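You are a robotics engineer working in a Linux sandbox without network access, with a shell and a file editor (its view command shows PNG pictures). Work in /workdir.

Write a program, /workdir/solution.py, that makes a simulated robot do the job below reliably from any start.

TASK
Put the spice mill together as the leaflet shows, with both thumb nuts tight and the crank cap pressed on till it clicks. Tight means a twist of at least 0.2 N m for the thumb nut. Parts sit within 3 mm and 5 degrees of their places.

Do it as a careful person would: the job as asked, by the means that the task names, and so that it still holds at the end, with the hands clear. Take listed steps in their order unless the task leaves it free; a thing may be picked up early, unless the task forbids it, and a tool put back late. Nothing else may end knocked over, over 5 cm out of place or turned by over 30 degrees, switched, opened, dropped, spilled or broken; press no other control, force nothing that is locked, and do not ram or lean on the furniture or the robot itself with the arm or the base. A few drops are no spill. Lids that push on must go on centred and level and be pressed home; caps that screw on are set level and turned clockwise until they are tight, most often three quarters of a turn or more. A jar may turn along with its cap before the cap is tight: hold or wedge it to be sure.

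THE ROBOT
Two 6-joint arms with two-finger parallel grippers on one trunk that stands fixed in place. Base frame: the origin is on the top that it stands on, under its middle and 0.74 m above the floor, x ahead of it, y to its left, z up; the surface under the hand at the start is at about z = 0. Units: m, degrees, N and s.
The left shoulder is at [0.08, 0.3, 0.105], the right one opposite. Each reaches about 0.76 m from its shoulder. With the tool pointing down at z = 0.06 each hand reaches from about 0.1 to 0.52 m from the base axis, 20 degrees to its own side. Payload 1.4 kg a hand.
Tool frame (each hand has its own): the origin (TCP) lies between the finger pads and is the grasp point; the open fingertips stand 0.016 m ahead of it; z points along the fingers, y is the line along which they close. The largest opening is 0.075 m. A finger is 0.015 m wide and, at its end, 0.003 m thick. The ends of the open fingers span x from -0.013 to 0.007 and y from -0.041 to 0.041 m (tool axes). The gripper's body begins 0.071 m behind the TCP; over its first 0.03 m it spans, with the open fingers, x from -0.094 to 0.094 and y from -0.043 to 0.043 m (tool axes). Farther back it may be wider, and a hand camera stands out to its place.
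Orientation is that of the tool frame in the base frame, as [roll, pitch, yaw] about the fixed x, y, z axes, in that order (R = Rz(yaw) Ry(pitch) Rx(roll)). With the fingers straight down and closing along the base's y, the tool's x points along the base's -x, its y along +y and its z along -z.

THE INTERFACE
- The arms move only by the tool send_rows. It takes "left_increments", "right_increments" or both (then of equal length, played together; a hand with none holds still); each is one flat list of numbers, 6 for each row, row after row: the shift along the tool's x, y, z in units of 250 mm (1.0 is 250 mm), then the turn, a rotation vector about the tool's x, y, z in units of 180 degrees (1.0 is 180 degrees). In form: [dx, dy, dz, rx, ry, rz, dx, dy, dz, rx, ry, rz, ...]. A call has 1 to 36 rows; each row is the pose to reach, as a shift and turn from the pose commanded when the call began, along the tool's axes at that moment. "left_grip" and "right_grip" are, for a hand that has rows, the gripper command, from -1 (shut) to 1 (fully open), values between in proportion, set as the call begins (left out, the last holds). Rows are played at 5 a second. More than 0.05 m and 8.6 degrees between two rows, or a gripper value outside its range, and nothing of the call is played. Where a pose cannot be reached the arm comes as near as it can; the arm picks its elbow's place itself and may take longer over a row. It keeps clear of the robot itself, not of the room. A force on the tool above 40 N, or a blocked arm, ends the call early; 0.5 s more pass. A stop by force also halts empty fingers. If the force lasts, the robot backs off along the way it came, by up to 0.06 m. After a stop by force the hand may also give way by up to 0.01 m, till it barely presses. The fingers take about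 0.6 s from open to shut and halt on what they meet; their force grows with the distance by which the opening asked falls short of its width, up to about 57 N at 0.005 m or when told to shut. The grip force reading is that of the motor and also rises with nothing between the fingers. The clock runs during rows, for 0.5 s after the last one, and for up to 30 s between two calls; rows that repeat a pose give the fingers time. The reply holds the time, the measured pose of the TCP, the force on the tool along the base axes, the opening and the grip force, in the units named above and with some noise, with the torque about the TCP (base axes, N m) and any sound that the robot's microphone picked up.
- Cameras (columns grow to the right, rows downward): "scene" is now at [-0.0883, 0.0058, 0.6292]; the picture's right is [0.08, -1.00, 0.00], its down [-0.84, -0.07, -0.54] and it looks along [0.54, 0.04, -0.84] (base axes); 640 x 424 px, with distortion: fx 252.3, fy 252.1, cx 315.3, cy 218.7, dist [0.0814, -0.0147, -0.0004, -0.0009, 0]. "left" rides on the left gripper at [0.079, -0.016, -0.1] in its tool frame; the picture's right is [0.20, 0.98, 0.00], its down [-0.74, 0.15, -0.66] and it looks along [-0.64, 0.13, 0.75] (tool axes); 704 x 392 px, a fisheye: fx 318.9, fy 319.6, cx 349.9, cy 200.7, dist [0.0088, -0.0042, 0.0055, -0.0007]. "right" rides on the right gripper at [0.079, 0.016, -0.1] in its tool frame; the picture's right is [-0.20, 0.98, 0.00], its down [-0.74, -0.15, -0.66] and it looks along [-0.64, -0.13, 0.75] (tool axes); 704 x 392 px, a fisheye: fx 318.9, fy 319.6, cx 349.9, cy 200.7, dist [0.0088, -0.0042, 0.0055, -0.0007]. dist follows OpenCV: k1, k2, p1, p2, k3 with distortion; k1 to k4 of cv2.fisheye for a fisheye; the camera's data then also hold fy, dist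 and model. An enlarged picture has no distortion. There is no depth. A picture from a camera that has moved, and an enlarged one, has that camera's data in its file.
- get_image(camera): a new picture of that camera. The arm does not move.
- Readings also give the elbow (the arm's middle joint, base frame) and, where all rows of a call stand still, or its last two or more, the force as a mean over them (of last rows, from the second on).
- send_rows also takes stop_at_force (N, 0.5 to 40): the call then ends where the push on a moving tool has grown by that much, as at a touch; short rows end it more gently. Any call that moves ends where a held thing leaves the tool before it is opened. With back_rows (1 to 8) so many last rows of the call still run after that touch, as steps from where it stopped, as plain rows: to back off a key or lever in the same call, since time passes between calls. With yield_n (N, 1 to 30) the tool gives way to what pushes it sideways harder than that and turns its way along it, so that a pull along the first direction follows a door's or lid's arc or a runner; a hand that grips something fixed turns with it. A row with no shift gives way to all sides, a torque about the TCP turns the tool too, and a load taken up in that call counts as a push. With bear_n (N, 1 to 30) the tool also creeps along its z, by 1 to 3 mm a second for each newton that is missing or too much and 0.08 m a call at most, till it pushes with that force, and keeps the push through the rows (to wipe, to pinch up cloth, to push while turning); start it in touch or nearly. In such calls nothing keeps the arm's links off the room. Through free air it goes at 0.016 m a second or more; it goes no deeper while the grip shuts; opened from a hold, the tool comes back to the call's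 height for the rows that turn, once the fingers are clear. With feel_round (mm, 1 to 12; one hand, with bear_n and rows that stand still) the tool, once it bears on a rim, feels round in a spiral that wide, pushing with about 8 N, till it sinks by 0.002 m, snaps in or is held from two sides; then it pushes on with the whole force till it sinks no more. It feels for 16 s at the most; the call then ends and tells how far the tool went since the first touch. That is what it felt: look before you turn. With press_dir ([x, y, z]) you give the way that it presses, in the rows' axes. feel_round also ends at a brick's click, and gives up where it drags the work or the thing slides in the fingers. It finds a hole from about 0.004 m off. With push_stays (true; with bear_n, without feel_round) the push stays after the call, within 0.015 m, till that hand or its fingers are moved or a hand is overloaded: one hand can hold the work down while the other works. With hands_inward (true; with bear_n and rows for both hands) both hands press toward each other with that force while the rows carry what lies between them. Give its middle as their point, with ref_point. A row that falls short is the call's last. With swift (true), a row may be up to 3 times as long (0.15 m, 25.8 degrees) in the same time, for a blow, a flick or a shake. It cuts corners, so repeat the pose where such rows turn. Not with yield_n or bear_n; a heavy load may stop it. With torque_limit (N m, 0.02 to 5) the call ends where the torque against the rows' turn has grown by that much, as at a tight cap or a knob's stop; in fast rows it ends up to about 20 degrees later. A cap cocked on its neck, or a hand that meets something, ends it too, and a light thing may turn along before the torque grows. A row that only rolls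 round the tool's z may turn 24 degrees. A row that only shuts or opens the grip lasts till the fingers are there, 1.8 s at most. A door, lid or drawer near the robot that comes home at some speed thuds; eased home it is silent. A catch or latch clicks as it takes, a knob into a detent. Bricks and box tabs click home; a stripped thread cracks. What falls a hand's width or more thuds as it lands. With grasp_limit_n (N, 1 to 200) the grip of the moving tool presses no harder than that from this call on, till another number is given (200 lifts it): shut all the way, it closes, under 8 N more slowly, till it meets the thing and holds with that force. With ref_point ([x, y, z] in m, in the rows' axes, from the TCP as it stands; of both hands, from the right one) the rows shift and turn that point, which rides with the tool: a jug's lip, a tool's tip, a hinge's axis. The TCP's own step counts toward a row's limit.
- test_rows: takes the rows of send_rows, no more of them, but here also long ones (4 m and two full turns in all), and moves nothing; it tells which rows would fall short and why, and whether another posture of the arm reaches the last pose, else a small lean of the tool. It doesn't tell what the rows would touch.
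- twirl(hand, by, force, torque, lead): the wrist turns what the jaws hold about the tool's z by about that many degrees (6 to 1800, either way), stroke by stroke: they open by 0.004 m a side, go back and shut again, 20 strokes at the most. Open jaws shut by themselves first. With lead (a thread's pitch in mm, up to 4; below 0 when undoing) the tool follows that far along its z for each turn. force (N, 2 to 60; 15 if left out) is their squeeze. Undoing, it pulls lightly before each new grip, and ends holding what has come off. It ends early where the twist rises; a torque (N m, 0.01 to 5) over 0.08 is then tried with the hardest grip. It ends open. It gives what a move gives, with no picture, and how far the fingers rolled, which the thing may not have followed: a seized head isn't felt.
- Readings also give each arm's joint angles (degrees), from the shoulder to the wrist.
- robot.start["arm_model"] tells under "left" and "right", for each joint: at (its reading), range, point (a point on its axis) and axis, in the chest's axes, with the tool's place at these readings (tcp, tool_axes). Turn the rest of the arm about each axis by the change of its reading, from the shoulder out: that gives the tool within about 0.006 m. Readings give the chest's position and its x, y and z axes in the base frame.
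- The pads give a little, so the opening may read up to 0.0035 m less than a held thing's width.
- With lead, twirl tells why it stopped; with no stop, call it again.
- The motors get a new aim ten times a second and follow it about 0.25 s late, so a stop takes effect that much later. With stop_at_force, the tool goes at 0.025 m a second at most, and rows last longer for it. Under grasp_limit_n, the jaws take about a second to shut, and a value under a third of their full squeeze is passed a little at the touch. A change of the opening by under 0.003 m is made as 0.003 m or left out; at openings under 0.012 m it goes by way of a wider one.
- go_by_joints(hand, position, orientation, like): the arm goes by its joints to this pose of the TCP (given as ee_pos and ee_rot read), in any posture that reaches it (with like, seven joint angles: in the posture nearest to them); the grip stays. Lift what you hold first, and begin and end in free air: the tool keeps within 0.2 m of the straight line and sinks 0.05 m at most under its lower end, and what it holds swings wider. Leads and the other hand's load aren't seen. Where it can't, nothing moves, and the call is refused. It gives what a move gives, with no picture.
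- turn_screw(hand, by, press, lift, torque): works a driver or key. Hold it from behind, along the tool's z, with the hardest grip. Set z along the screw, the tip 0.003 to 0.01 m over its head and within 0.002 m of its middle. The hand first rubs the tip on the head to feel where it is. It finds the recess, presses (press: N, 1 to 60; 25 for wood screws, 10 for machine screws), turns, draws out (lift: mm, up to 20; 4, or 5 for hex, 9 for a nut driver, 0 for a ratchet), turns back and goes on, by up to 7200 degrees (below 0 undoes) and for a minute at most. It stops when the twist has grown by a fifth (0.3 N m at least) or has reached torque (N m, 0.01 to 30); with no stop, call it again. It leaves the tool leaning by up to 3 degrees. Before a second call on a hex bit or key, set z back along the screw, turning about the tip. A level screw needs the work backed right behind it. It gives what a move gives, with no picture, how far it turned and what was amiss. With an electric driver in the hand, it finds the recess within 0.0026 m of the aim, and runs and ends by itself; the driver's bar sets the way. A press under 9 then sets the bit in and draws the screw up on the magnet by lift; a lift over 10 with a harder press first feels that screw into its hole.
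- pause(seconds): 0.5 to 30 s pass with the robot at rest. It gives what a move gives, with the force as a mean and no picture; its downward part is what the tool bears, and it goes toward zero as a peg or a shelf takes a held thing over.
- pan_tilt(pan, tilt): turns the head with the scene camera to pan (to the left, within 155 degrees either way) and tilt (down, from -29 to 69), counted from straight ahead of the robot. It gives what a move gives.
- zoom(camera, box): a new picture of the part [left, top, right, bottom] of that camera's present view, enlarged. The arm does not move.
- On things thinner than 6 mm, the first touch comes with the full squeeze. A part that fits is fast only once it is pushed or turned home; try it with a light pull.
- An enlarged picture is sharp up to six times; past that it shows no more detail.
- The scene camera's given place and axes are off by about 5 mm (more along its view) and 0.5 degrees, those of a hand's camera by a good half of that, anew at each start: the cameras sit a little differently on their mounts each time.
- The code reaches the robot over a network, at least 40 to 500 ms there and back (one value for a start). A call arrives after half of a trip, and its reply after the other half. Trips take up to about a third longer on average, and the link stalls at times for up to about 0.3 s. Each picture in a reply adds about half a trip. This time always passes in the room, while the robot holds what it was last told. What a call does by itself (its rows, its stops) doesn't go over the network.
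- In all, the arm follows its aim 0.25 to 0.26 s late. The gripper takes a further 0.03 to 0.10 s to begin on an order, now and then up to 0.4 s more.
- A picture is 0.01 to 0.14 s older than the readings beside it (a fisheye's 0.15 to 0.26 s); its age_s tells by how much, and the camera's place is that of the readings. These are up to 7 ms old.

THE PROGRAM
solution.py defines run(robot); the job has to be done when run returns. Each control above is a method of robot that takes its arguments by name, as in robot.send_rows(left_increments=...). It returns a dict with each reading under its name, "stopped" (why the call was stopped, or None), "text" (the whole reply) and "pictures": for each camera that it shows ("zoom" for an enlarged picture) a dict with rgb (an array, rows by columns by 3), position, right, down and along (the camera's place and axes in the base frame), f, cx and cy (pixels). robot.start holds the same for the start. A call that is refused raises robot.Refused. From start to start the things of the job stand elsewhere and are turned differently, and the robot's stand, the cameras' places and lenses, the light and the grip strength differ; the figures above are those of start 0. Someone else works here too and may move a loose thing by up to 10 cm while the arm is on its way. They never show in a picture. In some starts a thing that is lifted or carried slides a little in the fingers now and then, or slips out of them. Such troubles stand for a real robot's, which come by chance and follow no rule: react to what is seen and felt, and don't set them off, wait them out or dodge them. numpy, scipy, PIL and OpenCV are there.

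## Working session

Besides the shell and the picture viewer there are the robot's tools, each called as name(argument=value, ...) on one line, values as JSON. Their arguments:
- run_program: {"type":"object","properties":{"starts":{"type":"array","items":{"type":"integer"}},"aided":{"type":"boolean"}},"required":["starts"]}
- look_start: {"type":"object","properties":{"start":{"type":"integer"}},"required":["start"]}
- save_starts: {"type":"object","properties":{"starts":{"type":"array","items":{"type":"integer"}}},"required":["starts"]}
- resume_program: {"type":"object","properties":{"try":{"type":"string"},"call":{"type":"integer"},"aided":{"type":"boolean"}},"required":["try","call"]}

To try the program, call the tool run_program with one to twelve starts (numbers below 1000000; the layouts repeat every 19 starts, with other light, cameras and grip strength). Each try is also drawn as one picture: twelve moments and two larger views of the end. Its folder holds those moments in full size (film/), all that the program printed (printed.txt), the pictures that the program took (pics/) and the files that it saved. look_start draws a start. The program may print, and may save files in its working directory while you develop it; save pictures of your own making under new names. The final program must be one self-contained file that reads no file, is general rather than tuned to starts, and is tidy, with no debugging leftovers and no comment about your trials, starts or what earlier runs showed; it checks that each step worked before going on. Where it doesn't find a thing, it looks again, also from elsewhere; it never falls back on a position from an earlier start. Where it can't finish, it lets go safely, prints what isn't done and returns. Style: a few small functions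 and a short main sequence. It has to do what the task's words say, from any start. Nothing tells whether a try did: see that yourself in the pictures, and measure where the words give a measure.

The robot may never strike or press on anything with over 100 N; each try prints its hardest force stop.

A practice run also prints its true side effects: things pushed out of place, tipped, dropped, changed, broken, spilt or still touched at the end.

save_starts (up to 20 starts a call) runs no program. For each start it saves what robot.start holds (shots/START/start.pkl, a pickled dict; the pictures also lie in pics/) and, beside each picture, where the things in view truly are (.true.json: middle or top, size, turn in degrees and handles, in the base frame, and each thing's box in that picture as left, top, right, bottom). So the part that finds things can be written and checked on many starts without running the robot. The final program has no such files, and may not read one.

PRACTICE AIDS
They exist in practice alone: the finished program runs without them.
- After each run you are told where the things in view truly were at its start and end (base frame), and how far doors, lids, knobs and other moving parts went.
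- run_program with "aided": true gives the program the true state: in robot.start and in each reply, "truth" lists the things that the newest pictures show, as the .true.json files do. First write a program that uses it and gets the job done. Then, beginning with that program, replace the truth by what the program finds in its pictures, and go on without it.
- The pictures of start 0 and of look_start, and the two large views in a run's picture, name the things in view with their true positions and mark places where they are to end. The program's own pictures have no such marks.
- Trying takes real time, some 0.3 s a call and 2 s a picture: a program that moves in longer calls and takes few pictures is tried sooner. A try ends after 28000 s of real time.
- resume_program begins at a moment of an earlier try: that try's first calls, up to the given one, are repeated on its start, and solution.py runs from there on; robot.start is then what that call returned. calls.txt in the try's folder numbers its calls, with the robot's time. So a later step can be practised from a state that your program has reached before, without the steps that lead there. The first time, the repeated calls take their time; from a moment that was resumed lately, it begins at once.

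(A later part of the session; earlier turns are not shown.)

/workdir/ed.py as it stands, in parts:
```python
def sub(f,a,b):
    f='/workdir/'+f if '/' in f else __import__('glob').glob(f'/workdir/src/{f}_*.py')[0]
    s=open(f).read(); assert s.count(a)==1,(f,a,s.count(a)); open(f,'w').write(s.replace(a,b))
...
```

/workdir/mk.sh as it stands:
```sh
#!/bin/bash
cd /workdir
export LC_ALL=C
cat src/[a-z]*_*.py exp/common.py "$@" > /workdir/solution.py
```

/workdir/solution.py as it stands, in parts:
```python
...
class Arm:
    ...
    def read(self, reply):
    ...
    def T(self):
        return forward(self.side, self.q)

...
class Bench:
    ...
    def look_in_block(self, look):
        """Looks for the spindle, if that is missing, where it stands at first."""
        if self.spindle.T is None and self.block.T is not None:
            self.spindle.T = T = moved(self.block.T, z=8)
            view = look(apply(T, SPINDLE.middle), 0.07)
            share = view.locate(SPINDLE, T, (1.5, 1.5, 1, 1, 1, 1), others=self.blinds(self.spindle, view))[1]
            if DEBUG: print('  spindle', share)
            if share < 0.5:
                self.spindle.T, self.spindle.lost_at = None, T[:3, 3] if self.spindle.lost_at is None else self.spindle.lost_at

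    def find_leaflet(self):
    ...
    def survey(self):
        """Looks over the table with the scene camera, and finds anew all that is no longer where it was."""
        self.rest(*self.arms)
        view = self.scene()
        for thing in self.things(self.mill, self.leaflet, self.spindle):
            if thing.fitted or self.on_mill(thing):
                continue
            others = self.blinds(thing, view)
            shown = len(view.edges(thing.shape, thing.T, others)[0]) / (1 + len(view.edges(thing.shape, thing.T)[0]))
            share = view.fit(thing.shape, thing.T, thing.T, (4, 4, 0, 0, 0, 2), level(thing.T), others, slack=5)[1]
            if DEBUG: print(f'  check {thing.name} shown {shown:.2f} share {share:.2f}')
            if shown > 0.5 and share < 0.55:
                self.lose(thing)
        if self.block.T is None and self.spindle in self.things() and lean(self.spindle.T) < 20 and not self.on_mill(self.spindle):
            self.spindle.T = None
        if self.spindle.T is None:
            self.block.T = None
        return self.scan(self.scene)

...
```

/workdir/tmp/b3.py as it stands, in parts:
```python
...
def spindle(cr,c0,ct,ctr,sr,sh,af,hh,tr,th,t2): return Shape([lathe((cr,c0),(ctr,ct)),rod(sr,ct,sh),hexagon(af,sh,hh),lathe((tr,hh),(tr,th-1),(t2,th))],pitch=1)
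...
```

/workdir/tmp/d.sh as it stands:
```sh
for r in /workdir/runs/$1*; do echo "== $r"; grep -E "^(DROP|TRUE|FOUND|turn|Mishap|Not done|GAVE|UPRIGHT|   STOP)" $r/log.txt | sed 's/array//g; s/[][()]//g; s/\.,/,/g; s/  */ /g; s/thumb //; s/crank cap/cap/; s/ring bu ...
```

```bash
cd /workdir && cat src/g_arm.py src/h_plan.py; cat ed.py
```

```text
# ---------------------------------------------------------------- an arm

class Arm:
    """An arm with its fingers and camera. Poses and joint angles are the true ones, as far as they are known."""

    def __init__(self, robot, name):
        self.robot, self.name, self.side = robot, name, 1 if name == "left" else -1
        self.usual_offset, self.offset, self.slack, self.motors = np.zeros((4, 6))
        self.part, self.hold, self.width, self.asked = None, None, 0, 75
        self.resting, self.sounds, self.mishaps = False, "", []
        self.lag = np.array([[-0.4, -1.65, -1.15, -1.3, -1.0, -0.95], [0.4, 1.3, 0.9, 1.2, 1.0, 1.0]])
        self.read(robot.start)
        self.sent, self.sure = self.reading, False
        self.mount = self.given_mount = inv(self.reading) @ camera_pose(robot.start["pictures"][name])
        self.lens = View(robot.start["pictures"][name], self.mount)

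    def read(self, reply):
        if DEBUG: self.reply = reply
        self.sounds += reply.get("heard") or ""
        self.reading = pose(reply[self.name + "_ee_pos"], *reply[self.name + "_ee_rot"])
        self.opening = reply[self.name + "_grip_width"] / MM
        self.force, self.torque = np.array(reply[self.name + "_wrist_force"]), np.array(reply[self.name + "_wrist_torque"])
        motors = np.delete(reply[self.name + "_joint angles"], 2)
        self.slack, self.motors = np.clip(self.slack - (motors - self.motors), -BACKLASH, BACKLASH), motors
        self.stopped = reply.get("stopped") or next((key for key in reply if "out of reach" in key), None)
        if self.stopped:
            self.sent, self.sure = self.reading, False

    @property
    def q(self):
        return inverse(self.side, self.reading) + self.offset + self.slack

    @property
    def T(self):
        return forward(self.side, self.q)

    @property
    def aim(self):
        return inverse(self.side, self.sent) + self.offset

    def jump(self, q):
        """Goes by the robot's own joint move, after which the commanded pose is known for sure."""
        T = forward(self.side, q - self.offset)
        reply = self.robot.go_by_joints(hand=self.name, position=T[:3, 3].tolist(), like=np.insert(q, 2, 0).tolist(),
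                                        orientation=Rotation.from_matrix(T[:3, :3]).as_euler("xyz", degrees=True).tolist())
        self.sent, self.sure = T, True
        self.read(reply)

    def play(self, aims, opening=None, **options):
        """Leads the joints through these aims, in rows as long as allowed."""
        last, rows, pace = self.aim - self.offset, [], 2.8 if options.get("swift") else 1
        for aim in np.clip(np.array(aims) - self.offset, LOW + 0.5, HIGH - 0.5):
            fifths = [forward(self.side, q) for q in np.linspace(last, aim, 6)]
            rates = np.array([apart(a, b, (0, 0, 0)) for a, b in zip(fifths, fifths[1:])]) * 5
            count = int(max(norm(rates[:, :3], axis=1).max() / 40, norm(rates[:, 3:], axis=1).max() / 8, abs(aim - last).max() / 9) / pace) + 1
            rows += [forward(self.side, q) for q in np.linspace(last, aim, count + 1)[1:]]
            last = aim
        if opening is not None:
            self.asked = min(opening, 75)
            options[self.name + "_grip"] = float(self.asked / 37.5 - 1)
        for k in range(0, len(rows), 36):
            steps = [untwist(inv(self.sent) @ T) / np.repeat([0.25, np.pi], 3) for T in rows[k:k + 36]]
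            reply = self.robot.send_rows(**{self.name + "_increments": np.ravel(steps).tolist()}, **options)
            self.sent = rows[k:k + 36][-1]
            if DEBUG: before = self.motors
            self.read(reply)
            if DEBUG: laglog(self, before, aims)
            if self.stopped:
                raise Trouble(f"the {self.name} arm was stopped ({self.stopped})")
        if abs(last - inverse(self.side, self.reading)).max() > 15:
            self.sent, self.sure = self.sent if self.sure else self.reading, False
            raise Trouble(f"the {self.name} arm is held up")

    def lead(self, change):
        """How far ahead of the joints to aim so that they make this change against their friction."""
        way = np.clip(change / 0.15, -1, 1)
        return self.lag.mean(0) + way * ((self.lag[1] - self.lag[0]) / 2 + BACKLASH) - (1 - abs(way)) * self.slack

    def travel(self, waypoints, **options):
        """Moves through joint waypoints, pausing at each so that no corner is cut, and comes to rest."""
        points = [self.q, *waypoints]
        aims = [b + self.lead(b - a) for a, b in zip(points, points[1:]) if abs(b - a).max() > 0.1 for _ in range(2)]
        self.play(aims + 2 * (aims[-1:] or [self.aim]), **options)

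    def adapt(self, before, way):
        """Learns by how much the joints that have just moved stay behind their aims."""
        for j in np.flatnonzero((self.motors - before) * way > 0.15):
            row = int(way[j] > 0)
            self.lag[row, j] += 0.4 * (self.aim[j] - self.offset[j] - self.motors[j] - self.lag[row, j])

    def follow(self, poses, **options):
        """Moves the tool through these poses, one a row."""
        path, before = np.array([inverse(self.side, T) for T in (self.T, *poses)]), self.motors
        leads = self.lead(np.diff(path, axis=0))
        self.play([path[0] + 0.7 * leads[0], *(path[1:] + leads), *[path[-1] + leads[-1]] * 2], **options)
        if norm(self.T[:3, 3] - poses[-1][:3, 3]) < min(5 * MM, 0.4 * norm((poses[-1] - forward(self.side, path[0]))[:3, 3])):
            self.adapt(before, np.sign(path[-1] - path[-2]) * (abs(path[-1] - path[-2]) > 0.15))

    def glide(self, T, step=8, **options):
        """Moves the tool along a straight line, by about step mm a row."""
        change = untwist(inv(self.T) @ T)
        count = int(max(norm(change[:3]) / MM, 2 * np.degrees(norm(change[3:]))) / step) + 1
        self.follow([self.T @ twist(change * (k + 1) / count) for k in range(count)], **options)

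    def best_nudge(self, T, point, within):
        """The change of as few joints as will do to bring the tool to a pose."""
        error, rates = apart(self.T, T, point) / within, jacobian(self.side, self.q, point) / np.array(within)[:, None]
        changes = [np.linalg.solve(used.T @ used + 0.1 * np.eye(6), used.T @ error) for used in rates * SUBSETS[:, None]]
        return min(changes, key=lambda d: ((error - rates @ d) ** 2).sum() + ((rates * (d != 0) * JITTER) ** 2).sum())

    def settle(self, T, point=(0, 0, 0), within=(1, 1, 1, 1, 1, 1), tries=6):
        """Nudges the joints until a point of the tool is at its place within so many mm and degrees."""
        extra = np.zeros(6)
        for _ in range(tries):
            if (abs(apart(self.T, T, point)) < within).all():
                break
            change, before = self.best_nudge(T, point, within), self.motors
            if DEBUG > 1: print('   settle', apart(self.T, T, point), 'want', change, end=' ')
            way = np.sign(change)
            aim = self.q + change + self.lead(way) + way * extra
            self.play([(self.aim + aim) / 2, aim, aim])
            extra = np.where((self.motors - before) * way > 0.15, 0, extra + 0.15 * abs(way))
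            self.adapt(before, way)
            if DEBUG > 1: print('got', self.motors - before)

    def dip(self, depth, point):
        """Lowers a point of the tool (mm) by the shoulder alone, which keeps it to a known line."""
        way = np.sign(depth) * np.eye(6)[1]
        goal = self.q[1] - depth / jacobian(self.side, self.q, point)[2, 1]
        for extra in (0, 0.3, 0.6, 0.9):
            change = (goal - self.q[1]) * abs(way)
            if change @ way < 0.15:
                break
            aim = self.q + change + self.lead(way) + extra * way
            self.play([(self.aim + aim) / 2, aim, aim])

    def press(self, force, point, shake=0.0):
        """Pushes a point of the tool with a force (N), shaking the joints loose by so many degrees if asked."""
        torques = np.degrees(jacobian(self.side, self.q, point)[:3].T * MM) @ force
        aim = self.q + self.lag.mean(0) + torques / STIFFNESS
        swing = np.sign(shake) * (self.lag[1] - self.lag[0]) / 2 + shake * np.array([0.3, 0, 0, 1, 1, 2])
        shakes = [aim + swing * np.cos(phase + np.array([0, 0, 0, 1.6, 0, 0.8])) * (1, 0, 0, 1, 1, 1) for phase in np.arange(16) * np.pi / 4]
        self.play([(self.aim + aim) / 2, aim, *(shakes if shake else [aim] * 2), aim])

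    def relax(self):
        """Takes the strain off the joints."""
        self.play([self.q + self.lead(np.zeros(6))] * 2)

    def grip(self, opening, **options):
        self.play([self.aim] * 2, opening=opening, **options)

    def holds(self):
        return self.part is not None and abs(self.opening - self.width + 1.5) < min(5, 0.45 * self.width)

    def cloud(self):
        points = hand_cloud(self.side, int(np.ceil(self.opening / 5)) * 5)
        return np.vstack([points, apply(self.hold, self.part.shape.cloud)]) if self.part else points

    def look(self, at=None, radius=0.0):
        """A picture from the hand; enlarged round a place, if one is given."""
        if at is None:
            picture = self.robot.get_image(camera=self.name)["pictures"][self.name]
        else:
            square = self.lens.box_round(apply(inv(self.T), at), radius, border=90)
            picture = self.robot.zoom(camera=self.name, box=square)["pictures"]["zoom"]
        self.reading = camera_pose(picture) @ inv(self.given_mount)
        return View(picture, self.T @ self.mount, [(fingers(round(self.opening)), self.T), (palm(self.side, round(self.opening)), self.T)])

    def wake(self):
        """Lifts the hand out of the scene camera's way and checks its own camera."""
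        self.play([[self.q[0], 0, 88, 75, 90, 0]], opening=75)
        self.travel([REST])
        self.jump(REST)
        self.align_camera()
        self.resting = True

    def align_camera(self):
        """Finds the camera's true place on the hand from where it sees the fingertips."""
        view, tips = self.look(self.T[:3, 3], 0.052), fingers(round(self.opening, 1))
        view.blinds = []
        T, share = view.locate(tips, self.T, (3, 3, 3, 0.1, 0.1, 0.4), self.T)
        if DEBUG: print('mount', self.name, untwist(inv(self.T) @ T) / UNITS, round(share, 2))
        self.mount = inv(T) @ self.T @ self.mount
        self.lens.T, self.lens.eye = self.mount, self.mount[:3, 3]

    def learn(self, seen, known):
        """Corrects the joint angles from a thing that was seen at one pose and is known to be at another."""
        self.offset = self.offset + inverse(self.side, known @ inv(seen) @ self.T) - self.q


JITTER = np.array([0.1, 0.2, 0.25, 0.18, 0.1, 0.1])
BACKLASH = np.array([0.17, 0, 0, 0, 0.15, 0.12])
SUBSETS = np.array(list(itertools.product((0, 1), repeat=6)))[1:]
STIFFNESS = np.radians([80, 80, 80, 10, 10, 10])
REST = np.array([5, -25, 75, 60, 90, 0.0])


# ---------------------------------------------------------------- choosing how to take a part

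TILTS = (0, 8, 16, 24, 32, 40, 48)


class Space:
    """What an arm must keep clear of while the other one rests. The robot guards its own body by its readings."""

    def __init__(self, arm, pieces):
        body = [(np.eye(4), c) for c in (MAST, *ROBOT.pieces)] + [(pose(p), LIMB) for p in limbs(-arm.side, REST)]
        body += [(forward(-arm.side, REST), HAND), (pose((0, 0.3, 0)), SHOULDER), (pose((0, -0.3, 0)), SHOULDER)]
        self.arm, self.room, self.body, self.upper_arm = arm, Room(body + pieces), Room(body), Room([(np.eye(4), UPPER_ARM)])

    def gaps(self, q, cloud):
        side, reading = self.arm.side, q - self.arm.usual_offset
        return np.r_[self.room.arm_gaps(side, q, cloud), self.body.arm_gaps(side, reading, cloud) - 4,
                     self.upper_arm.gaps(inv(arm_frames(side, q)[0]) @ forward(side, reading), cloud)]

    def clearance(self, q, cloud):
        return float(self.gaps(q, cloud).min())


def moved(T, x=0.0, y=0.0, z=0.0):
    """The pose shifted along the base axes (mm)."""
    return pose(np.array([x, y, z]) * MM) @ T


def joint_room(arm, T):
    """How far (degrees) the joints are from their limits at a tool pose."""
    q = inverse(arm.side, T) - arm.offset
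    return min((q - LOW).min(), (HIGH - q).min(), (155 - q[2]) / 2, (q[2] - 32) / 2)


def ease(arm, room, poses, opening):
    """How well the tool poses suit the arm: above 0 they can be done, and 10 is ample. Postures of a mishap count less."""
    joints = min(joint_room(arm, T) for T in poses) - 2
    if joints < -5:
        return 1.5 * joints
    postures = [inverse(arm.side, T) for T in poses]
    gap = min(room.clearance(q, hand_cloud(arm.side, opening)) for q in postures)
    return min(10, 1.5 * joints, gap - 3) - sum(5 * np.exp(-(norm(postures[0] - q) / 30) ** 2) for q in arm.mishaps)


def taking_ease(arm, room, shape, T, tool, width):
    """The ease of taking a shape at T by eye, or of putting it there, with this tool pose on it."""
    at, over = T @ tool, standoff(shape, T, tool, 15)
    score = ease(arm, room, [at, moved(at, z=25), over], min(75, width + 20))
    if score > -12:
        score -= np.clip(4 - room.room.gap(np.eye(4), np.linspace(apply(over, arm.lens.eye), at[:3, 3], 20)), 0, 8)
    return score


def fitting_ease(arm, room, T, tool, width, entry):
    """The ease of bringing a held part to T from its entry."""
    return ease(arm, room, [moved(T @ tool, *shift) for shift in ((0, 0, 0), entry, np.add(entry, (0, 0, 8)))], min(75, width + 10))


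def ease_table(arm, room, grip, part, T, entry=None):
    """The ease of taking an upright part at T, or of fitting it there from the entry, for each tilt and heading."""
    table = np.full((len(TILTS), len(ALL_ROUND)), -99.0)
    for (i, tilt), heading in itertools.product(enumerate(TILTS), grip.headings if entry is None else ALL_ROUND):
        tool = grip.tool(heading, tilt)
        score = taking_ease(arm, room, part.shape, T, tool, grip.width) if entry is None else fitting_ease(arm, room, T, tool, grip.width, entry)
        table[i, heading // 15] = score - 0.12 * tilt - 0.01 * abs(inverse(arm.side, T @ tool)[5])
    return table


def both(a, b):
    """The ease of doing two things: mainly that of the harder one."""
    return min(a, b) + 0.1 * min(abs(a - b), 10)


@dataclasses.dataclass
class Plan:
    """How a part is taken, and the pose to which it is brought."""
    ease: float
    arm: Arm = None
    width: float = 0
    tool: np.ndarray = None
    T: np.ndarray = None
    start: np.ndarray = None      # of a fallen part's poses that come to the same, the one that is meant

    def __lt__(self, other):
        return self.ease < other.ease


def pair_up(part, arm, grip, taking, leaving, T):
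    """The best plan for bringing a part to T, or to a turned pose in which it is the same."""
    score, tilt, heading, turn = max((both(taking[i, heading // 15], leaving[i, (heading + turn) // 15 % 24]), tilt, heading, turn)
                                     for i, tilt in enumerate(TILTS) for heading in grip.headings for turn in range(0, 360, 360 // part.turns))
    return Plan(score, arm, grip.width, grip.tool(heading, tilt), T @ pose(z=turn))


def vantages(arm, room, point, tilts=(0, 20, 40)):
    """Tool poses, well clear of everything, from which the hand's camera has the point in view."""
    poses = []
    for yaw, tilt, distance in itertools.product(ALL_ROUND[::2], tilts, (0.21, 0.29)):
        R = hand_down((0, 0, 0), yaw, tilt)
        T = pose(point - apply(R, arm.lens.eye + distance * unit(np.array([-0.42, 0.1 * arm.side, 0.9])))) @ R
        if joint_room(arm, T) > 6 and room.clearance(inverse(arm.side, T), hand_cloud(arm.side, 75)) > 40:
            poses.append(T)
    return poses


def raised(arm, q):
    """The posture q, and others above it that the arm can take."""
    bent = [q - (0, shoulder, elbow, 0, 0, 0) for shoulder, elbow in ((8, 0), (16, 0), (28, 0), (0, 20), (15, 20), (20, 45))]
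    upright = [inverse(arm.side, moved(forward(arm.side, q), z=z)) for z in (60, 120)]

    def sound(p):
        wrist = pose(z=arm.side * p[0])[:2, :2] @ ((forward(arm.side, p) @ inv(WRIST_TO_TOOL))[:2, 3] - (0.06, 0.3 * arm.side))
        return wrist[0] > 0.07 and (p - arm.offset > LOW + 3).all() and (p - arm.offset < HIGH - 3).all()
    return [q] + [p for p in bent + upright if sound(p)]


def route(arm, room, goal):
    """Joint waypoints to the goal that keep clear of the room; the hand rises as far as that takes."""
    cloud, start = arm.cloud(), arm.q
    ends = [(np.minimum(0.7 * gaps, gaps), q) for q in (start, goal) for gaps in [room.gaps(q, cloud)]]

    @functools.cache
    def margin(a, b):
        path = np.linspace(a, b, int(abs(np.subtract(b, a)).max() / 2.5) + 2)
        needs = np.min([gaps + 2.5 * abs(path - q).max(1, keepdims=True) for gaps, q in ends], axis=0).clip(None, 25)
        return min((room.gaps(q, cloud) - need).min() for q, need in zip(path, needs))
    ways = [np.array([start, up, over, goal]) for up in raised(arm, start) for over in raised(arm, goal)]
    ways.sort(key=lambda way: abs(np.diff(way, axis=0)).max(1).sum() + abs(way[1] - start).max() + abs(way[2] - goal).max())
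    best = (-np.inf, None)
    for way in ways:
        legs = list(map(tuple, way))
        least = min(margin(*legs[:2]), margin(*legs[2:]))
        least = min(least, margin(*legs[1:3])) if least > best[0] else least
        if least > best[0]:
            best = least, way[1:]
        if least >= 0:
            break
    if DEBUG and best[0] < 0: print('route margin', best[0])
    return best[1]


def sub(f,a,b):
    f='/workdir/'+f if '/' in f else __import__('glob').glob(f'/workdir/src/{f}_*.py')[0]
    s=open(f).read(); assert s.count(a)==1,(f,a,s.count(a)); open(f,'w').write(s.replace(a,b))
def cut(f,a,b,new):
    f=__import__('glob').glob(f'/workdir/src/{f}_*.py')[0]
    s=open(f).read(); assert s.count(a)==1,(f,a,s.count(a)); i=s.index(a); j=s.index(b,i+1) if b else len(s); open(f,'w').write(s[:i]+new+s[j:])
```

```bash
cd /workdir && cat src/f_view.py; cat exp/twist.py; cat res.sh
```

```text
# ---------------------------------------------------------------- seeing

def camera_pose(picture):
    T = pose(picture["position"])
    T[:3, :3] = Rotation.from_matrix(np.array([picture["right"], picture["down"], picture["along"]]).T).as_matrix()
    return T


class View:
    """A picture with its camera; finds the edges of shapes in it."""

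    def __init__(self, picture, T, blinds=()):
        self.data, self.rgb, self.blinds, self.maps = picture, picture["rgb"], list(blinds), {}
        self.T, self.eye, self.f = T, T[:3, 3], picture["f"]
        self.size = np.array(self.rgb.shape[1::-1])
        tone = np.log(cv2.GaussianBlur(self.rgb.astype(np.float32), (0, 0), 1.0) + 20)
        tone += 0.7 * (tone - tone.mean(2, keepdims=True))
        self.slopes = [cv2.Sobel(tone, -1, dx, 1 - dx, scale=1 / 8) for dx in (1, 0)]
        self.faint = max(0.012, 3 * np.median(norm(self.slopes[0][::4, ::4], axis=2)))

    def pixels(self, points):
        c, k = apply(inv(self.T), points), self.data.get("dist")
        flat = c[..., :2] / np.maximum(c[..., 2:], 1e-4)
        r = norm(flat, axis=-1, keepdims=True) + 1e-9
        if self.data.get("model") == "fisheye":
            flat *= np.arctan(r) / r * np.polyval([*k[3::-1], 1], np.arctan(r) ** 2)
        elif k is not None:
            flat *= np.polyval([k[4], k[1], k[0], 1], np.minimum(r, 2) ** 2)
        return flat * [self.f, self.data.get("fy", self.f)] + [self.data["cx"], self.data["cy"]]

    def inside(self, uv, border=3):
        return ((uv > border) & (uv < self.size - border)).all(-1)

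    def box_round(self, point, radius, border=0):
        """A square of the picture that holds a ball, for an enlarged picture."""
        half = np.clip(self.f * radius / norm(point - self.eye), self.size[0] / 12, self.size[1] / 2 - 1)
        u, v = np.clip(self.pixels(point), half + np.array([border, 0]), self.size - half - (border, 0))
        return [int(x) for x in (u - half, v - half, u + half, v + half)]

    def edges(self, shape, T, others=(), most=500):
        """The shape's edge points that show in the picture, their pixels and their normals there."""
        points, along = shape.outline(T, self.eye, [*self.blinds, *others])
        uv = self.pixels(apply(T, points))
        normal = unit(self.pixels(apply(T, points + along * 1e-4)) - uv)[:, ::-1] * (1, -1)
        keep = np.flatnonzero(self.inside(uv))
        keep = keep[np.linspace(0, len(keep), min(most, len(keep)), endpoint=False).astype(int)]
        return points[keep], uv[keep], normal[keep]

    def contrast(self, uv, normal):
        """How steeply the colour changes across edges with these normals at these pixels."""
        gx, gy = (cv2.remap(g, uv.astype(np.float32), None, cv2.INTER_LINEAR) for g in self.slopes)
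        nx, ny = normal[:, 0, None, None], normal[:, 1, None, None]
        return np.maximum(norm(gx * nx + gy * ny, axis=2) - 0.7 * norm(gy * nx - gx * ny, axis=2), 0)

    def match(self, uv, normal, blur):
        """For each edge point, the offset to the likeliest picture edge near it and the trust in that."""
        offsets = np.arange(-int(3 * blur + 2), int(3 * blur + 3))
        line = uv[:, None] + offsets[:, None] * normal[:, None]
        g = sum(self.contrast(line + s * normal[:, None, ::-1] * (1, -1), normal) for s in (-1.5, 0, 1.5)) / 3
        before, g, after = g[:, :-2], g[:, 1:-1], g[:, 2:]
        place = offsets[1:-1] + np.clip(0.5 * (before - after) / (before + after - 2 * g - 1e-9), -0.5, 0.5)
        trust = ((g > before) & (g >= after)) * g ** 2 / (g ** 2 + self.faint ** 2) * np.exp(-0.5 * (place / blur) ** 2)
        rows, best = np.arange(len(uv)), (trust * np.sqrt(g)).argmax(1)
        return place[rows, best], trust[rows, best]

    def windows(self, step, n):
        """Coarse maps of the edges in eight directions, as windows of n cells to each side."""
        if step not in self.maps:
            across = [norm(self.slopes[0] * math.cos(a) + self.slopes[1] * math.sin(a), axis=2) for a in np.arange(8) * np.pi / 8]
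            clean = [cv2.dilate(np.maximum(across[k] - 0.7 * across[k - 4], 0), np.ones((step | 1, step | 1))) for k in range(8)]
            self.maps[step] = np.array([cv2.GaussianBlur((g / (g + 2 * self.faint))[::step, ::step], (0, 0), 0.8) for g in clean])
        padded = np.pad(self.maps[step], ((0, 0), (n, n + 1), (n, n + 1)))
        return np.lib.stride_tricks.sliding_window_view(padded, (2 * n + 1, 2 * n + 1), (1, 2))

    def search(self, shape, poses, reach, others=(), flat=False):
        """Slides each pose by up to reach (mm) across the picture to where it fits best; gives them best first."""
        scale = self.f * MM / norm(apply(poses[0], shape.middle) - self.eye)
        step = max(1, int(np.ceil(reach * scale / 24)), int(0.6 * scale))
        n, found = int(reach * scale / step) + 1, []
        windows = self.windows(step, n)
        for T in poses:
            points, uv, normal = self.edges(shape, T, others, most=200)
            bins = np.round(np.arctan2(normal[:, 1], normal[:, 0]) * 8 / np.pi).astype(int) % 8
            u, v = np.round(uv / step).astype(int).T
            scores = windows[bins, v, u].sum(0) / max(len(uv), 20)
            middle = apply(T, points.mean(0) if len(points) else shape.middle)
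            goal = self.pixels(middle) + (np.array(np.unravel_index(scores.argmax(), scores.shape))[::-1] - n) * step
            ways = np.eye(3)[:2] if flat else np.linalg.svd([middle - self.eye])[2][1:]
            for _ in range(2):
                here = self.pixels(middle)
                move = np.linalg.lstsq((self.pixels(middle + MM * ways) - here).T / MM, goal - here, rcond=None)[0] @ ways
                middle, T = middle + move, pose(move) @ T
            found.append((scores.max(), T))
        return [T for _, T in sorted(found, key=lambda pair: -pair[0])]

    def fit(self, shape, T, prior, doubt, frame, others=(), slack=2.0):
        """The pose near T that lays the shape's edges on the picture's, and the share of them that agree.

        doubt tells how far the prior pose may be off along (mm) and about (degrees) the axes of the frame."""
        stiffness = 1 / (np.array(doubt) * UNITS + 1e-7)
        scale = MM * self.f / norm(apply(T, shape.middle) - self.eye)
        last = max(1.5, shape.rough * scale)
        for blur in np.r_[np.geomspace(max(2.0, slack * scale), last, 6), last, last]:
            points, uv, normal = self.edges(shape, T, others)
            if len(points) < 12:
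                return T, 0.0
            offset, trust = self.match(uv, normal, blur)
            local = apply(inv(frame) @ T, points)
            rates = np.array([((self.pixels(apply(frame @ twist(d * 1e-5), local)) - uv) * normal).sum(1) for d in np.eye(6)]).T / 1e-5
            step, drift = np.zeros(6), untwist(inv(frame) @ T @ inv(prior) @ frame)
            for _ in range(4):
                weight = np.sqrt(trust / (1 + (2 * (offset - rates @ step) / blur) ** 2) * min(1, 60 / len(uv))) / (0.5 * blur)
                step = np.linalg.lstsq(np.vstack([rates * weight[:, None], np.diag(stiffness)]),
                                       np.r_[offset * weight, -drift * stiffness], rcond=None)[0]
            T = frame @ twist(step) @ inv(frame) @ T
        return T, trust.mean()

    def locate(self, shape, prior, doubt, frame=None, others=(), guesses=12, fits=3):
        """Like fit, but from the best of several guesses within the doubt."""
        frame = level(prior) if frame is None else frame
        spread = np.array(doubt) * UNITS
        poses = [frame @ twist(d * spread) @ inv(frame) @ prior for d in SCATTER[:guesses]]
        reach = 2 * max(doubt[:3]) + 2
        starts = self.search(shape, poses, reach, others, flat=doubt[2] == 0)[:fits] + [prior]
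        slack = min(3.0, 0.06 * shape.radius / MM + 0.3)
        results = [self.fit(shape, T, prior, doubt, frame, others, slack) for T in starts]
        return max(results, key=lambda result: result[1])

    def merit(self, shape, found, others):
        """How good a fit is: by the share of the edges that agree, and by their number."""
        return found[1] + 0.15 * np.log1p(len(self.edges(shape, found[0], others, most=9999)[0]))

    def askew(self, shape, found, prior, doubt, frame, others):
        """A fit, or if it is poor, a clearly better one from a wide search."""
        wide = self.locate(shape, prior, doubt, frame, others, guesses=100, fits=6) if found[1] < 0.62 else found
        return wide if wide[1] > found[1] + 0.05 else found

    def twisted(self, shape, found, others):
        """A fit, or a clearly better one with the shape turned about its own axis."""
        starts = self.search(shape, [found[0] @ pose(z=turn) for turn in range(-39, 40, 3)], 2, others)[:3]
        best = max((self.fit(shape, T, T, (1, 1, 1, 0.5, 0.5, 3), T, others) for T in starts), key=lambda fit: self.merit(shape, fit, others))
        if DEBUG and best[1] > found[1] + 0.03: print(f'   twisted {found[1]:.2f} {best[1]:.2f} {self.merit(shape, best, others) - self.merit(shape, found, others):.2f}', heading(inv(found[0]) @ best[0]))
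        return best if self.merit(shape, best, others) > self.merit(shape, found, others) + 0.05 else found


UNITS = np.repeat([MM, np.pi / 180], 3)
SCATTER = np.vstack([np.zeros(6), np.random.default_rng(0).uniform(-1.2, 1.2, (99, 6))])



real_twisted=View.twisted
TW=np.random.default_rng(1)
def twisted(s,shape,found,others):
    out=real_twisted(s,shape,found,others)
    if shape is not DRAWER and out[1]>.6:
        a=TW.choice([-1,1])*TW.uniform(3,30); P=out[0]@pose(z=a)
        f=s.locate(shape,P,(1,1,1,.7,.7,.7),P,others); g=real_twisted(s,shape,f,others)
        print('   TW','hopper' if shape is HOPPER else 'crank',round(a),f'{out[1]:.2f} {f[1]:.2f} {g[1]:.2f}',round(heading(inv(out[0])@g[0]),1))
    return out
View.twisted=twisted
#!/bin/bash
cd /workdir; sed "s/RUN/$1/; s/TAG/$2/" exp/go.py > tmp/go.py; ./mk.sh tmp/go.py; grep "CHECKPOINT $2 " runs/$1*/log.txt
```

```bash
cd /workdir && python3 - <<'E'
from ed import *
sub('i',"""            if share < 0.5:
                self.spindle.T, self.spindle.lost_at = None, T[:3, 3] if self.spindle.lost_at is None else self.spindle.lost_at
""","""            lead = T[:3, 3] if self.spindle.lost_at is None else self.spindle.lost_at
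            self.spindle.T, self.spindle.lost_at = (T, None) if share > 0.5 else (None, lead)
""")
sub('i',"""        if self.spindle.T is None:
            self.block.T = None
        return""","""        if self.spindle.T is None or self.block.T is None:
            self.block.T = self.block.lost_at = None
        return""")
E
./mk.sh && python3 -c "import ast;ast.parse(open('solution.py').read())" && cat tmp/a1.py | head -50; cat tmp/off.py
```

```text
# offline replay of the first survey; prints all candidates per patch
exec(open('/workdir/tmp/off.py').read())
import re
DEBUG=0
KEY={'drawer':'mill drawer','ring burr':'ring burr','spindle':'burr spindle','hopper':'brass hopper','crank':'mill crank','block':'spindle block','thumb nut':'thumb nut','crank cap':'crank cap'}
def truths(start):
    out=[]
    for f in glob.glob(f'/workdir/shots/{start%19}/pics/*.true.json'): out+=json.load(open(f))['things']
    return out
class Replay:
    def __init__(s,run):
        s.pics=[]
        for f in sorted(glob.glob(run+'/pics/*.json'),key=lambda f:int(f.split('/')[-1].split('_')[0]))[3:]:
            d=json.load(open(f))
            if d['position'][2]>.55 and d['position'][0]<0:
                d['file']=f; s.pics.append(d)
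            elif s.pics: break
    def load(s,d):
        d=dict(d); d['rgb']=np.array(Image.open(d['file'][:-5]+'.png').convert('RGB')); return d
def make(run):
    r=Replay(run); b=Bench.__new__(Bench); b.arms=[]; b.parts=new_parts()
    b.drawer,b.ring,b.spindle,b.hopper,*b.nuts,b.crank,b.cap=b.parts
    b.mill,b.block,b.leaflet=Thing("mill",MILL),Thing("block",BLOCK,4),Thing("leaflet",LEAFLET); b.scene_fix=np.eye(4); b.untouched=None
    wide=r.load([d for d in r.pics if 'scene' in d['file'].split('/')[-1]][-1]); zooms=[d for d in r.pics if 'zoom' in d['file']]
    class R:
        def pan_tilt(s,**k): pass
    b.robot=R(); b.misses=0
    def scene(at=None,radius=0):
        if at is None: b.overview=View(wide,camera_pose(wide)); return b.overview
        def off(d):
            c=apply(inv(camera_pose(d)),at); u=c[:2]/c[2]*d['f']+(d['cx'],d['cy']); w=Image.open(d['file'][:-5]+'.png').size
            half=min(w)/2/d['f']*c[2]
            return norm(u-np.array(w)/2)/min(w)*2+abs(np.log(half/max(radius,.1)))*.5
        d=min(zooms,key=off)
        if off(d)>.9: b.misses+=1; return b.overview
        return View(r.load(d),camera_pose(d))
    b.scene=scene; return b
def runs_list():
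    seen={}
    for f in sorted(glob.glob('/workdir/runs/*/log.txt')):
        if re.search(r'^leaflet',open(f).read(),re.M): seen[int(f.split('start')[1].split('/')[0])]=os.path.dirname(f)
    return sorted(seen.items())
if __name__=='__main__':
  real=recognise
  def recognise(view,things,patch,known,cells,warm,dark):
    spot=TABLE[patch].mean(0); t=min(TR,key=lambda t:norm(np.array(t['centre'])[:2]-spot[:2])); dist=norm(np.array(t['centre'])[:2]-spot[:2])
    tn=t['name'] if dist<.05 else '-'; tn='spindle block' if tn=='burr spindle' else tn; best=(None,None)
    for thing in {p.shape:p for p in (B.block,*B.parts[::-1]) if p is not B.spindle}.values():
        shape=thing.shape
        if not 0.3<cover(shape,pose(spot)@shape.grounded(np.eye(4)),view.eye).sum()/patch.sum()<7: continue
import sys,os,glob,json,pickle
import numpy as np
from PIL import Image
os.makedirs('/workdir/tmp/off',exist_ok=True); os.chdir('/workdir/tmp/off')
for f in sorted(glob.glob('/workdir/src/[a-z]*_*.py'))+['/workdir/exp/common.py']: exec(compile(open(f).read(),f,'exec'))
print=say
def pic(run,name):
    f=glob.glob(f'/workdir/runs/{run}*/pics/{name}*.json')[0]; f=f.replace('.true','')
    d=json.load(open(f)); d['rgb']=np.array(Image.open(f[:-5]+'.png').convert('RGB')); return d
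class NoRobot:
    start={}; Refused=Exception
def bench_of(run,tag): return load(NoRobot(),run,tag)
```

run_program(starts=[28,36,40,41,42,43,44,45], aided=true)

```text
start 28: the program ran to its end; ended at 1352 s after 748 calls; force stops 0; side effects: none; picture: runs/060_start28/film.png
truly, at the start (base frame, m): mill drawer middle [0.146, 0.148, 0.02], turned 152.0 degrees; ring burr middle [0.25, 0.506, 0.013], turned -67.0 degrees; burr spindle middle [0.354, 0.456, 0.063], turned -109.0 degrees; brass hopper middle [0.391, -0.121, 0.032], turned 126.0 degrees; mill crank middle [0.12, -0.155, 0.016], turned -70.0 degrees; thumb nut middle [0.269, 0.043, 0.009], turned 103.0 degrees; thumb nut middle [0.467, 0.076, 0.009], turned 146.0 degrees; crank cap middle [0.328, 0.364, 0.009], turned 15.0 degrees; leaflet middle [0.573, 0.367, 0.133], turned -94.0 degrees; spindle block middle [0.354, 0.456, 0.008], turned -109.0 degrees
truly, at the end (base frame, m): mill drawer middle [0.29, 0.179, 0.029], turned -90.0 degrees; ring burr middle [0.325, 0.18, 0.073], turned -90.0 degrees; burr spindle middle [0.325, 0.18, 0.107], turned -151.0 degrees; brass hopper middle [0.324, 0.181, 0.106], turned 136.0 degrees; mill crank middle [0.324, 0.144, 0.157], turned -91.0 degrees; thumb nut middle [0.274, 0.231, 0.086], turned -167.0 degrees; thumb nut middle [0.376, 0.129, 0.086], turned 173.0 degrees; crank cap middle [0.324, 0.18, 0.163], turned -65.0 degrees; leaflet middle [0.573, 0.367, 0.133], turned -94.0 degrees
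[]

start 36: the program ran to its end; ended at 1723 s after 908 calls; force stops 0; side effects: none; picture: runs/060_start36/film.png
truly, at the start (base frame, m): mill drawer middle [0.213, 0.361, 0.02], turned -49.0 degrees; ring burr middle [0.162, 0.498, 0.013], turned -9.0 degrees; burr spindle middle [0.373, 0.367, 0.063], turned -98.0 degrees; brass hopper middle [0.188, -0.06, 0.032], turned 159.0 degrees; mill crank middle [0.153, 0.105, 0.016], turned -40.0 degrees; thumb nut middle [0.196, 0.183, 0.009], turned 143.0 degrees; thumb nut middle [0.532, 0.195, 0.009], turned -154.0 degrees; crank cap middle [0.437, 0.157, 0.009], turned -8.0 degrees; spindle block middle [0.373, 0.367, 0.008], turned -98.0 degrees; leaflet middle [0.58, 0.464, 0.133], turned -84.0 degrees
truly, at the end (base frame, m): mill drawer middle [0.29, 0.181, 0.029], turned -90.0 degrees; ring burr middle [0.325, 0.18, 0.073], turned -90.0 degrees; burr spindle middle [0.324, 0.18, 0.107], turned -150.0 degrees; brass hopper middle [0.324, 0.18, 0.106], turned 135.0 degrees; mill crank middle [0.324, 0.143, 0.157], turned -91.0 degrees; thumb nut middle [0.274, 0.231, 0.086], turned -143.0 degrees; thumb nut middle [0.376, 0.129, 0.086], turned 162.0 degrees; crank cap middle [0.324, 0.18, 0.162], turned -63.0 degrees; spindle block middle [0.373, 0.367, 0.008], turned -98.0 degrees
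130 the right arm was stopped (stopped in row 12 (right hand): the held thing left the tool; t 
151 the right arm was stopped (right hand out of reach, approached as far as the arm can) 
172 the right arm was stopped (right hand out of reach, approached as far as the arm can) 
565 the left arm was stopped (stopped in row 13 (left hand): the held thing left the tool; the 
[]

start 40: the program ran to its end; ended at 1687 s after 817 calls; force stops 0; side effects: none; picture: runs/060_start40/film.png
truly, at the start (base frame, m): mill drawer middle [0.189, -0.232, 0.02], turned -86.0 degrees; ring burr middle [0.473, 0.069, 0.013], turned -155.0 degrees; burr spindle middle [0.303, 0.144, 0.063], turned -112.0 degrees; brass hopper middle [0.334, -0.474, 0.032], turned -178.0 degrees; mill crank middle [0.255, -0.337, 0.016], turned 143.0 degrees; thumb nut middle [0.403, 0.06, 0.009], turned 9.0 degrees; thumb nut middle [0.199, -0.432, 0.009], turned 16.0 degrees; crank cap middle [0.104, 0.04, 0.009], turned -80.0 degrees; spindle block middle [0.303, 0.144, 0.008], turned -112.0 degrees; leaflet middle [0.629, 0.08, 0.133], turned -90.0 degrees; wooden key middle [0.315, 0.661, 0.006], turned -87.0 degrees; wooden key middle [0.315, 0.713, 0.006], turned -93.0 degrees
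truly, at the end (base frame, m): mill drawer middle [0.29, -0.121, 0.029], turned -90.0 degrees; ring burr middle [0.325, -0.12, 0.073], turned 150.0 degrees; burr spindle middle [0.324, -0.12, 0.107], turned -151.0 degrees; brass hopper middle [0.324, -0.12, 0.106], turned -45.0 degrees; mill crank middle [0.324, -0.157, 0.157], turned -91.0 degrees; thumb nut middle [0.376, -0.171, 0.086], turned 17.0 degrees; thumb nut middle [0.274, -0.069, 0.086], turned 140.0 degrees; crank cap middle [0.324, -0.121, 0.163], turned -21.0 degrees; spindle block middle [0.303, 0.143, 0.008], turned -112.0 degrees
133 the left arm was stopped (stopped in row 5 (left hand): the held thing left the tool; the  
719 the right arm was stopped (stopped in row 4 (right hand): the held thing left the tool; th 
[]

start 41: the program ran to its end; ended at 1406 s after 828 calls; force stops 0; side effects: none; picture: runs/060_start41/film.png
truly, at the start (base frame, m): mill drawer middle [0.306, 0.155, 0.02], turned -95.0 degrees; ring burr middle [0.147, 0.193, 0.013], turned -107.0 degrees; burr spindle middle [0.334, 0.295, 0.063], turned -103.0 degrees; brass hopper middle [0.427, -0.169, 0.032], turned 39.0 degrees; mill crank middle [0.198, -0.121, 0.016], turned -44.0 degrees; thumb nut middle [0.211, 0.078, 0.009], turned 63.0 degrees; thumb nut middle [0.42, -0.364, 0.009], turned -179.0 degrees; crank cap middle [0.255, 0.261, 0.009], turned 131.0 degrees; spindle block middle [0.334, 0.295, 0.008], turned -103.0 degrees; leaflet middle [0.578, 0.182, 0.133], turned -97.0 degrees
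truly, at the end (base frame, m): mill drawer middle [0.29, -0.021, 0.029], turned -90.0 degrees; ring burr middle [0.324, -0.02, 0.073], turned -150.0 degrees; burr spindle middle [0.324, -0.02, 0.107], turned -151.0 degrees; brass hopper middle [0.324, -0.02, 0.106], turned 135.0 degrees; mill crank middle [0.323, -0.057, 0.157], turned -91.0 degrees; thumb nut middle [0.274, 0.031, 0.086], turned 28.0 degrees; thumb nut middle [0.376, -0.071, 0.086], turned 165.0 degrees; crank cap middle [0.324, -0.021, 0.163], turned 23.0 degrees; spindle block middle [0.333, 0.297, 0.008], turned -102.0 degrees; leaflet middle [0.578, 0.182, 0.133], turned -97.0 degrees
114 the left arm was stopped (stopped in row 7 (left hand): the held thing left the tool; the  
679 the left arm was stopped (stopped in row 11 (left hand): the held thing left the tool; the 
[]

start 42: the program ran to its end; ended at 1532 s after 810 calls; force stops 0; side effects: none; picture: runs/060_start42/film.png
truly, at the start (base frame, m): mill drawer middle [0.196, 0.217, 0.02], turned -65.0 degrees; ring burr middle [0.447, 0.143, 0.013], turned 158.0 degrees; burr spindle middle [0.33, 0.256, 0.063], turned -126.0 degrees; brass hopper middle [0.431, -0.231, 0.032], turned -36.0 degrees; mill crank middle [0.103, -0.04, 0.016], turned -81.0 degrees; thumb nut middle [0.461, 0.038, 0.009], turned 178.0 degrees; thumb nut middle [0.229, -0.282, 0.009], turned -41.0 degrees; crank cap middle [0.471, 0.28, 0.009], turned 76.0 degrees; spindle block middle [0.33, 0.256, 0.008], turned -126.0 degrees; leaflet middle [0.629, 0.18, 0.133], turned -90.0 degrees
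truly, at the end (base frame, m): mill drawer middle [0.29, -0.021, 0.029], turned -90.0 degrees; ring burr middle [0.324, -0.02, 0.073], turned -30.0 degrees; burr spindle middle [0.324, -0.02, 0.107], turned -151.0 degrees; brass hopper middle [0.324, -0.02, 0.106], turned -45.0 degrees; mill crank middle [0.324, -0.057, 0.157], turned -91.0 degrees; thumb nut middle [0.274, 0.031, 0.086], turned 166.0 degrees; thumb nut middle [0.376, -0.071, 0.086], turned -95.0 degrees; crank cap middle [0.324, -0.021, 0.163], turned 2.0 degrees; spindle block middle [0.329, 0.257, 0.008], turned -126.0 degrees
277 the left arm was stopped (stopped in row 6 (left hand): the held thing left the tool; the  
[]

start 43: the program ran to its end; ended at 1401 s after 873 calls; force stops 0; side effects: none; picture: runs/060_start43/film.png
truly, at the start (base frame, m): mill drawer middle [0.265, 0.249, 0.02], turned 51.0 degrees; ring burr middle [0.394, 0.219, 0.013], turned 26.0 degrees; burr spindle middle [0.404, 0.353, 0.063], turned -81.0 degrees; brass hopper middle [0.508, -0.064, 0.032], turned 172.0 degrees; mill crank middle [0.32, -0.206, 0.016], turned 107.0 degrees; thumb nut middle [0.422, -0.216, 0.009], turned 41.0 degrees; thumb nut middle [0.145, 0.078, 0.009], turned -143.0 degrees; crank cap middle [0.252, 0.363, 0.009], turned -148.0 degrees; spindle block middle [0.404, 0.353, 0.008], turned -81.0 degrees; leaflet middle [0.617, 0.261, 0.133], turned -91.0 degrees
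truly, at the end (base frame, m): mill drawer middle [0.29, 0.029, 0.029], turned -90.0 degrees; ring burr middle [0.325, 0.03, 0.073], turned -30.0 degrees; burr spindle middle [0.324, 0.029, 0.107], turned -148.0 degrees; brass hopper middle [0.324, 0.03, 0.106], turned 135.0 degrees; mill crank middle [0.326, -0.008, 0.157], turned -88.0 degrees; thumb nut middle [0.376, -0.021, 0.086], turned 36.0 degrees; thumb nut middle [0.274, 0.081, 0.086], turned 115.0 degrees; crank cap middle [0.324, 0.029, 0.163], turned 74.0 degrees; spindle block middle [0.403, 0.353, 0.008], turned -81.0 degrees; leaflet middle [0.617, 0.261, 0.133], turned -91.0 degrees
[]

start 44: the program ran to its end; ended at 1373 s after 946 calls; force stops 0; side effects: none; picture: runs/060_start44/film.png
truly, at the start (base frame, m): mill drawer middle [0.306, -0.135, 0.02], turned 172.0 degrees; ring burr middle [0.189, 0.176, 0.013], turned -114.0 degrees; burr spindle middle [0.346, 0.315, 0.063], turned -105.0 degrees; brass hopper middle [0.284, -0.32, 0.032], turned -45.0 degrees; mill crank middle [0.53, -0.105, 0.016], turned -91.0 degrees; thumb nut middle [0.417, -0.101, 0.009], turned 31.0 degrees; thumb nut middle [0.335, 0.177, 0.009], turned -155.0 degrees; crank cap middle [0.454, 0.097, 0.009], turned 57.0 degrees; spindle block middle [0.346, 0.315, 0.008], turned -105.0 degrees; leaflet middle [0.603, 0.244, 0.133], turned -94.0 degrees
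truly, at the end (base frame, m): mill drawer middle [0.29, 0.031, 0.029], turned -90.0 degrees; ring burr middle [0.325, 0.031, 0.073], turned -30.0 degrees; burr spindle middle [0.324, 0.03, 0.107], turned -151.0 degrees; brass hopper middle [0.324, 0.03, 0.106], turned -45.0 degrees; mill crank middle [0.324, -0.007, 0.157], turned -91.0 degrees; thumb nut middle [0.274, 0.081, 0.086], turned -39.0 degrees; thumb nut middle [0.376, -0.021, 0.086], turned -168.0 degrees; crank cap middle [0.324, 0.029, 0.163], turned 44.0 degrees; spindle block middle [0.345, 0.315, 0.008], turned -105.0 degrees
[]

start 45: the program ran to its end; ended at 1179 s after 711 calls; force stops 0; side effects: none; picture: runs/060_start45/film.png
truly, at the start (base frame, m): mill drawer middle [0.358, 0.517, 0.02], turned -60.0 degrees; ring burr middle [0.424, 0.311, 0.013], turned 3.0 degrees; burr spindle middle [0.595, 0.216, 0.063], turned -119.0 degrees; brass hopper middle [0.358, 0.011, 0.032], turned 51.0 degrees; mill crank middle [0.241, 0.039, 0.016], turned -106.0 degrees; thumb nut middle [0.287, -0.119, 0.009], turned -146.0 degrees; thumb nut middle [0.063, 0.111, 0.009], turned 93.0 degrees; crank cap middle [0.554, 0.488, 0.009], turned 4.0 degrees; spindle block middle [0.595, 0.216, 0.008], turned -119.0 degrees; leaflet middle [0.715, 0.115, 0.133], turned -135.0 degrees
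truly, at the end (base frame, m): mill drawer middle [0.333, 0.206, 0.029], turned -135.0 degrees; ring burr middle [0.357, 0.181, 0.073], turned -15.0 degrees; burr spindle middle [0.356, 0.181, 0.107], turned -135.0 degrees; brass hopper middle [0.356, 0.181, 0.106], turned 90.0 degrees; mill crank middle [0.331, 0.155, 0.157], turned -135.0 degrees; thumb nut middle [0.357, 0.108, 0.086], turned -159.0 degrees; thumb nut middle [0.357, 0.252, 0.086], turned 138.0 degrees; crank cap middle [0.356, 0.181, 0.162], turned -90.0 degrees
[]
```

```bash
cd /workdir && bash tmp/d.sh 060; cp -r src old/src_060; sed -n '/^plan ring/,/CHECKPOINT 1 /p' runs/060_start36/log.txt | grep -v "^  check\|BIAS" | sed 's/  */ /g; s/\[ /[/g; s/ \]/]/g' | cut -c1-150 | head -60
```

```text
== /workdir/runs/060_start28

== /workdir/runs/060_start36

 STOP 130 stopped in row 12 right hand: the held thing left the tool; the commanded pose is now the measured o
Mishap: the right arm was stopped stopped in row 12 right hand: the held thing left the tool; the commanded po
Mishap: the right arm was stopped right hand out of reach, approached as far as the arm can.
Mishap: the right arm was stopped right hand out of reach, approached as far as the arm can.
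 STOP 565 stopped in row 13 left hand: the held thing left the tool; the commanded pose is now the measured on
Mishap: the left arm was stopped stopped in row 13 left hand: the held thing left the tool; the commanded pose
== /workdir/runs/060_start40

 STOP 133 stopped in row 5 left hand: the held thing left the tool; the commanded pose is now the measured one
Mishap: the left arm was stopped stopped in row 5 left hand: the held thing left the tool; the commanded pose 
 STOP 719 stopped in row 4 right hand: the held thing left the tool; the commanded pose is now the measured on
Mishap: the right arm was stopped stopped in row 4 right hand: the held thing left the tool; the commanded pos
== /workdir/runs/060_start41

 STOP 114 stopped in row 7 left hand: the held thing left the tool; the commanded pose is now the measured one
Mishap: the left arm was stopped stopped in row 7 left hand: the held thing left the tool; the commanded pose 
 STOP 679 stopped in row 11 left hand: the held thing left the tool; the commanded pose is now the measured on
Mishap: the left arm was stopped stopped in row 11 left hand: the held thing left the tool; the commanded pose
== /workdir/runs/060_start42

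 STOP 277 stopped in row 6 left hand: the held thing left the tool; the commanded pose is now the measured one
Mishap: the left arm was stopped stopped in row 6 left hand: the held thing left the tool; the commanded pose 
turn hopper 0, 1, -0.115 8.6 left tilts 22 44 lean 83 16 0.18 -0.14 0.37 0.38
== /workdir/runs/060_start43

== /workdir/runs/060_start44

== /workdir/runs/060_start45

plan ring burr 8.7 left44 0 60
 spot ring burr 0.72 [-6.78 12.07 3.16 0.71 0.79 0.32] #80
 far [-2.33 12.57 4.97 0.62 -0.26 0.11]
 spot ring burr 0.63 [0.66 1.46 -0.2 0.18 -0.04 0.06] #81
 near [0.4 2.8 0.55 0.27 -0.03 0.07]
 at [0.53 -0.06 -0.35 -0.16 -0.12 0.04] [0. -0.3 2.]
 hold ring burr 43.4 52.1N 0.66 [-0.23 0.1 0.34 -0.06 -0.33 -0.02] [-1.77 0.11 18.83] #82
 hold ring burr 43.4 51.9N 0.70 [0.84 -0. 2.32 0.1 1.63 0.09] [-0.4 0.07 21.19] #83
 sight 0.87 [-0.11 -2.08 0.13 0.05 0.06 -0.07] #84
 align [8.68 0.91 -2.4 -0.7 -3.73 0.51]
 sight 0.88 [0.98 0.24 0.1 0.33 -0.02 0.14] #85
 align [-1.06 -2.27 0.87 -0.12 0.01 0.82]
 sight 0.89 [1.01 0.07 -0.23 0.3 0.01 0.18] #86
 align [0.16 0.21 0.69 0.71 -0.31 1.15]
 dip (0, 0) [0.12 -0.18 -3.15 -0.28 1.33 -1.13] [-0.6 1.1 -0.6]
 advance 4.8 [1.12 0.66 3.5 -0.09 -0.15 0.16] [4.5 -0.5 -0.2]
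 advance 0.0 [0.78 0.16 0.86 -0.1 -0.09 0.16] [2.9 0.3 3.7]
 sight 0.87 [1.83 0.36 -0.37 0.3 -0.13 0.17] #87
 spot ring burr 0.66 [-0.2 0.57 0.68 0.07 0.2 0.17] #88
 confirm ring burr True [-0.2 0.57 0.68 0.07 0.2 0.17]
CHECKPOINT 1 293 t 675.3
```

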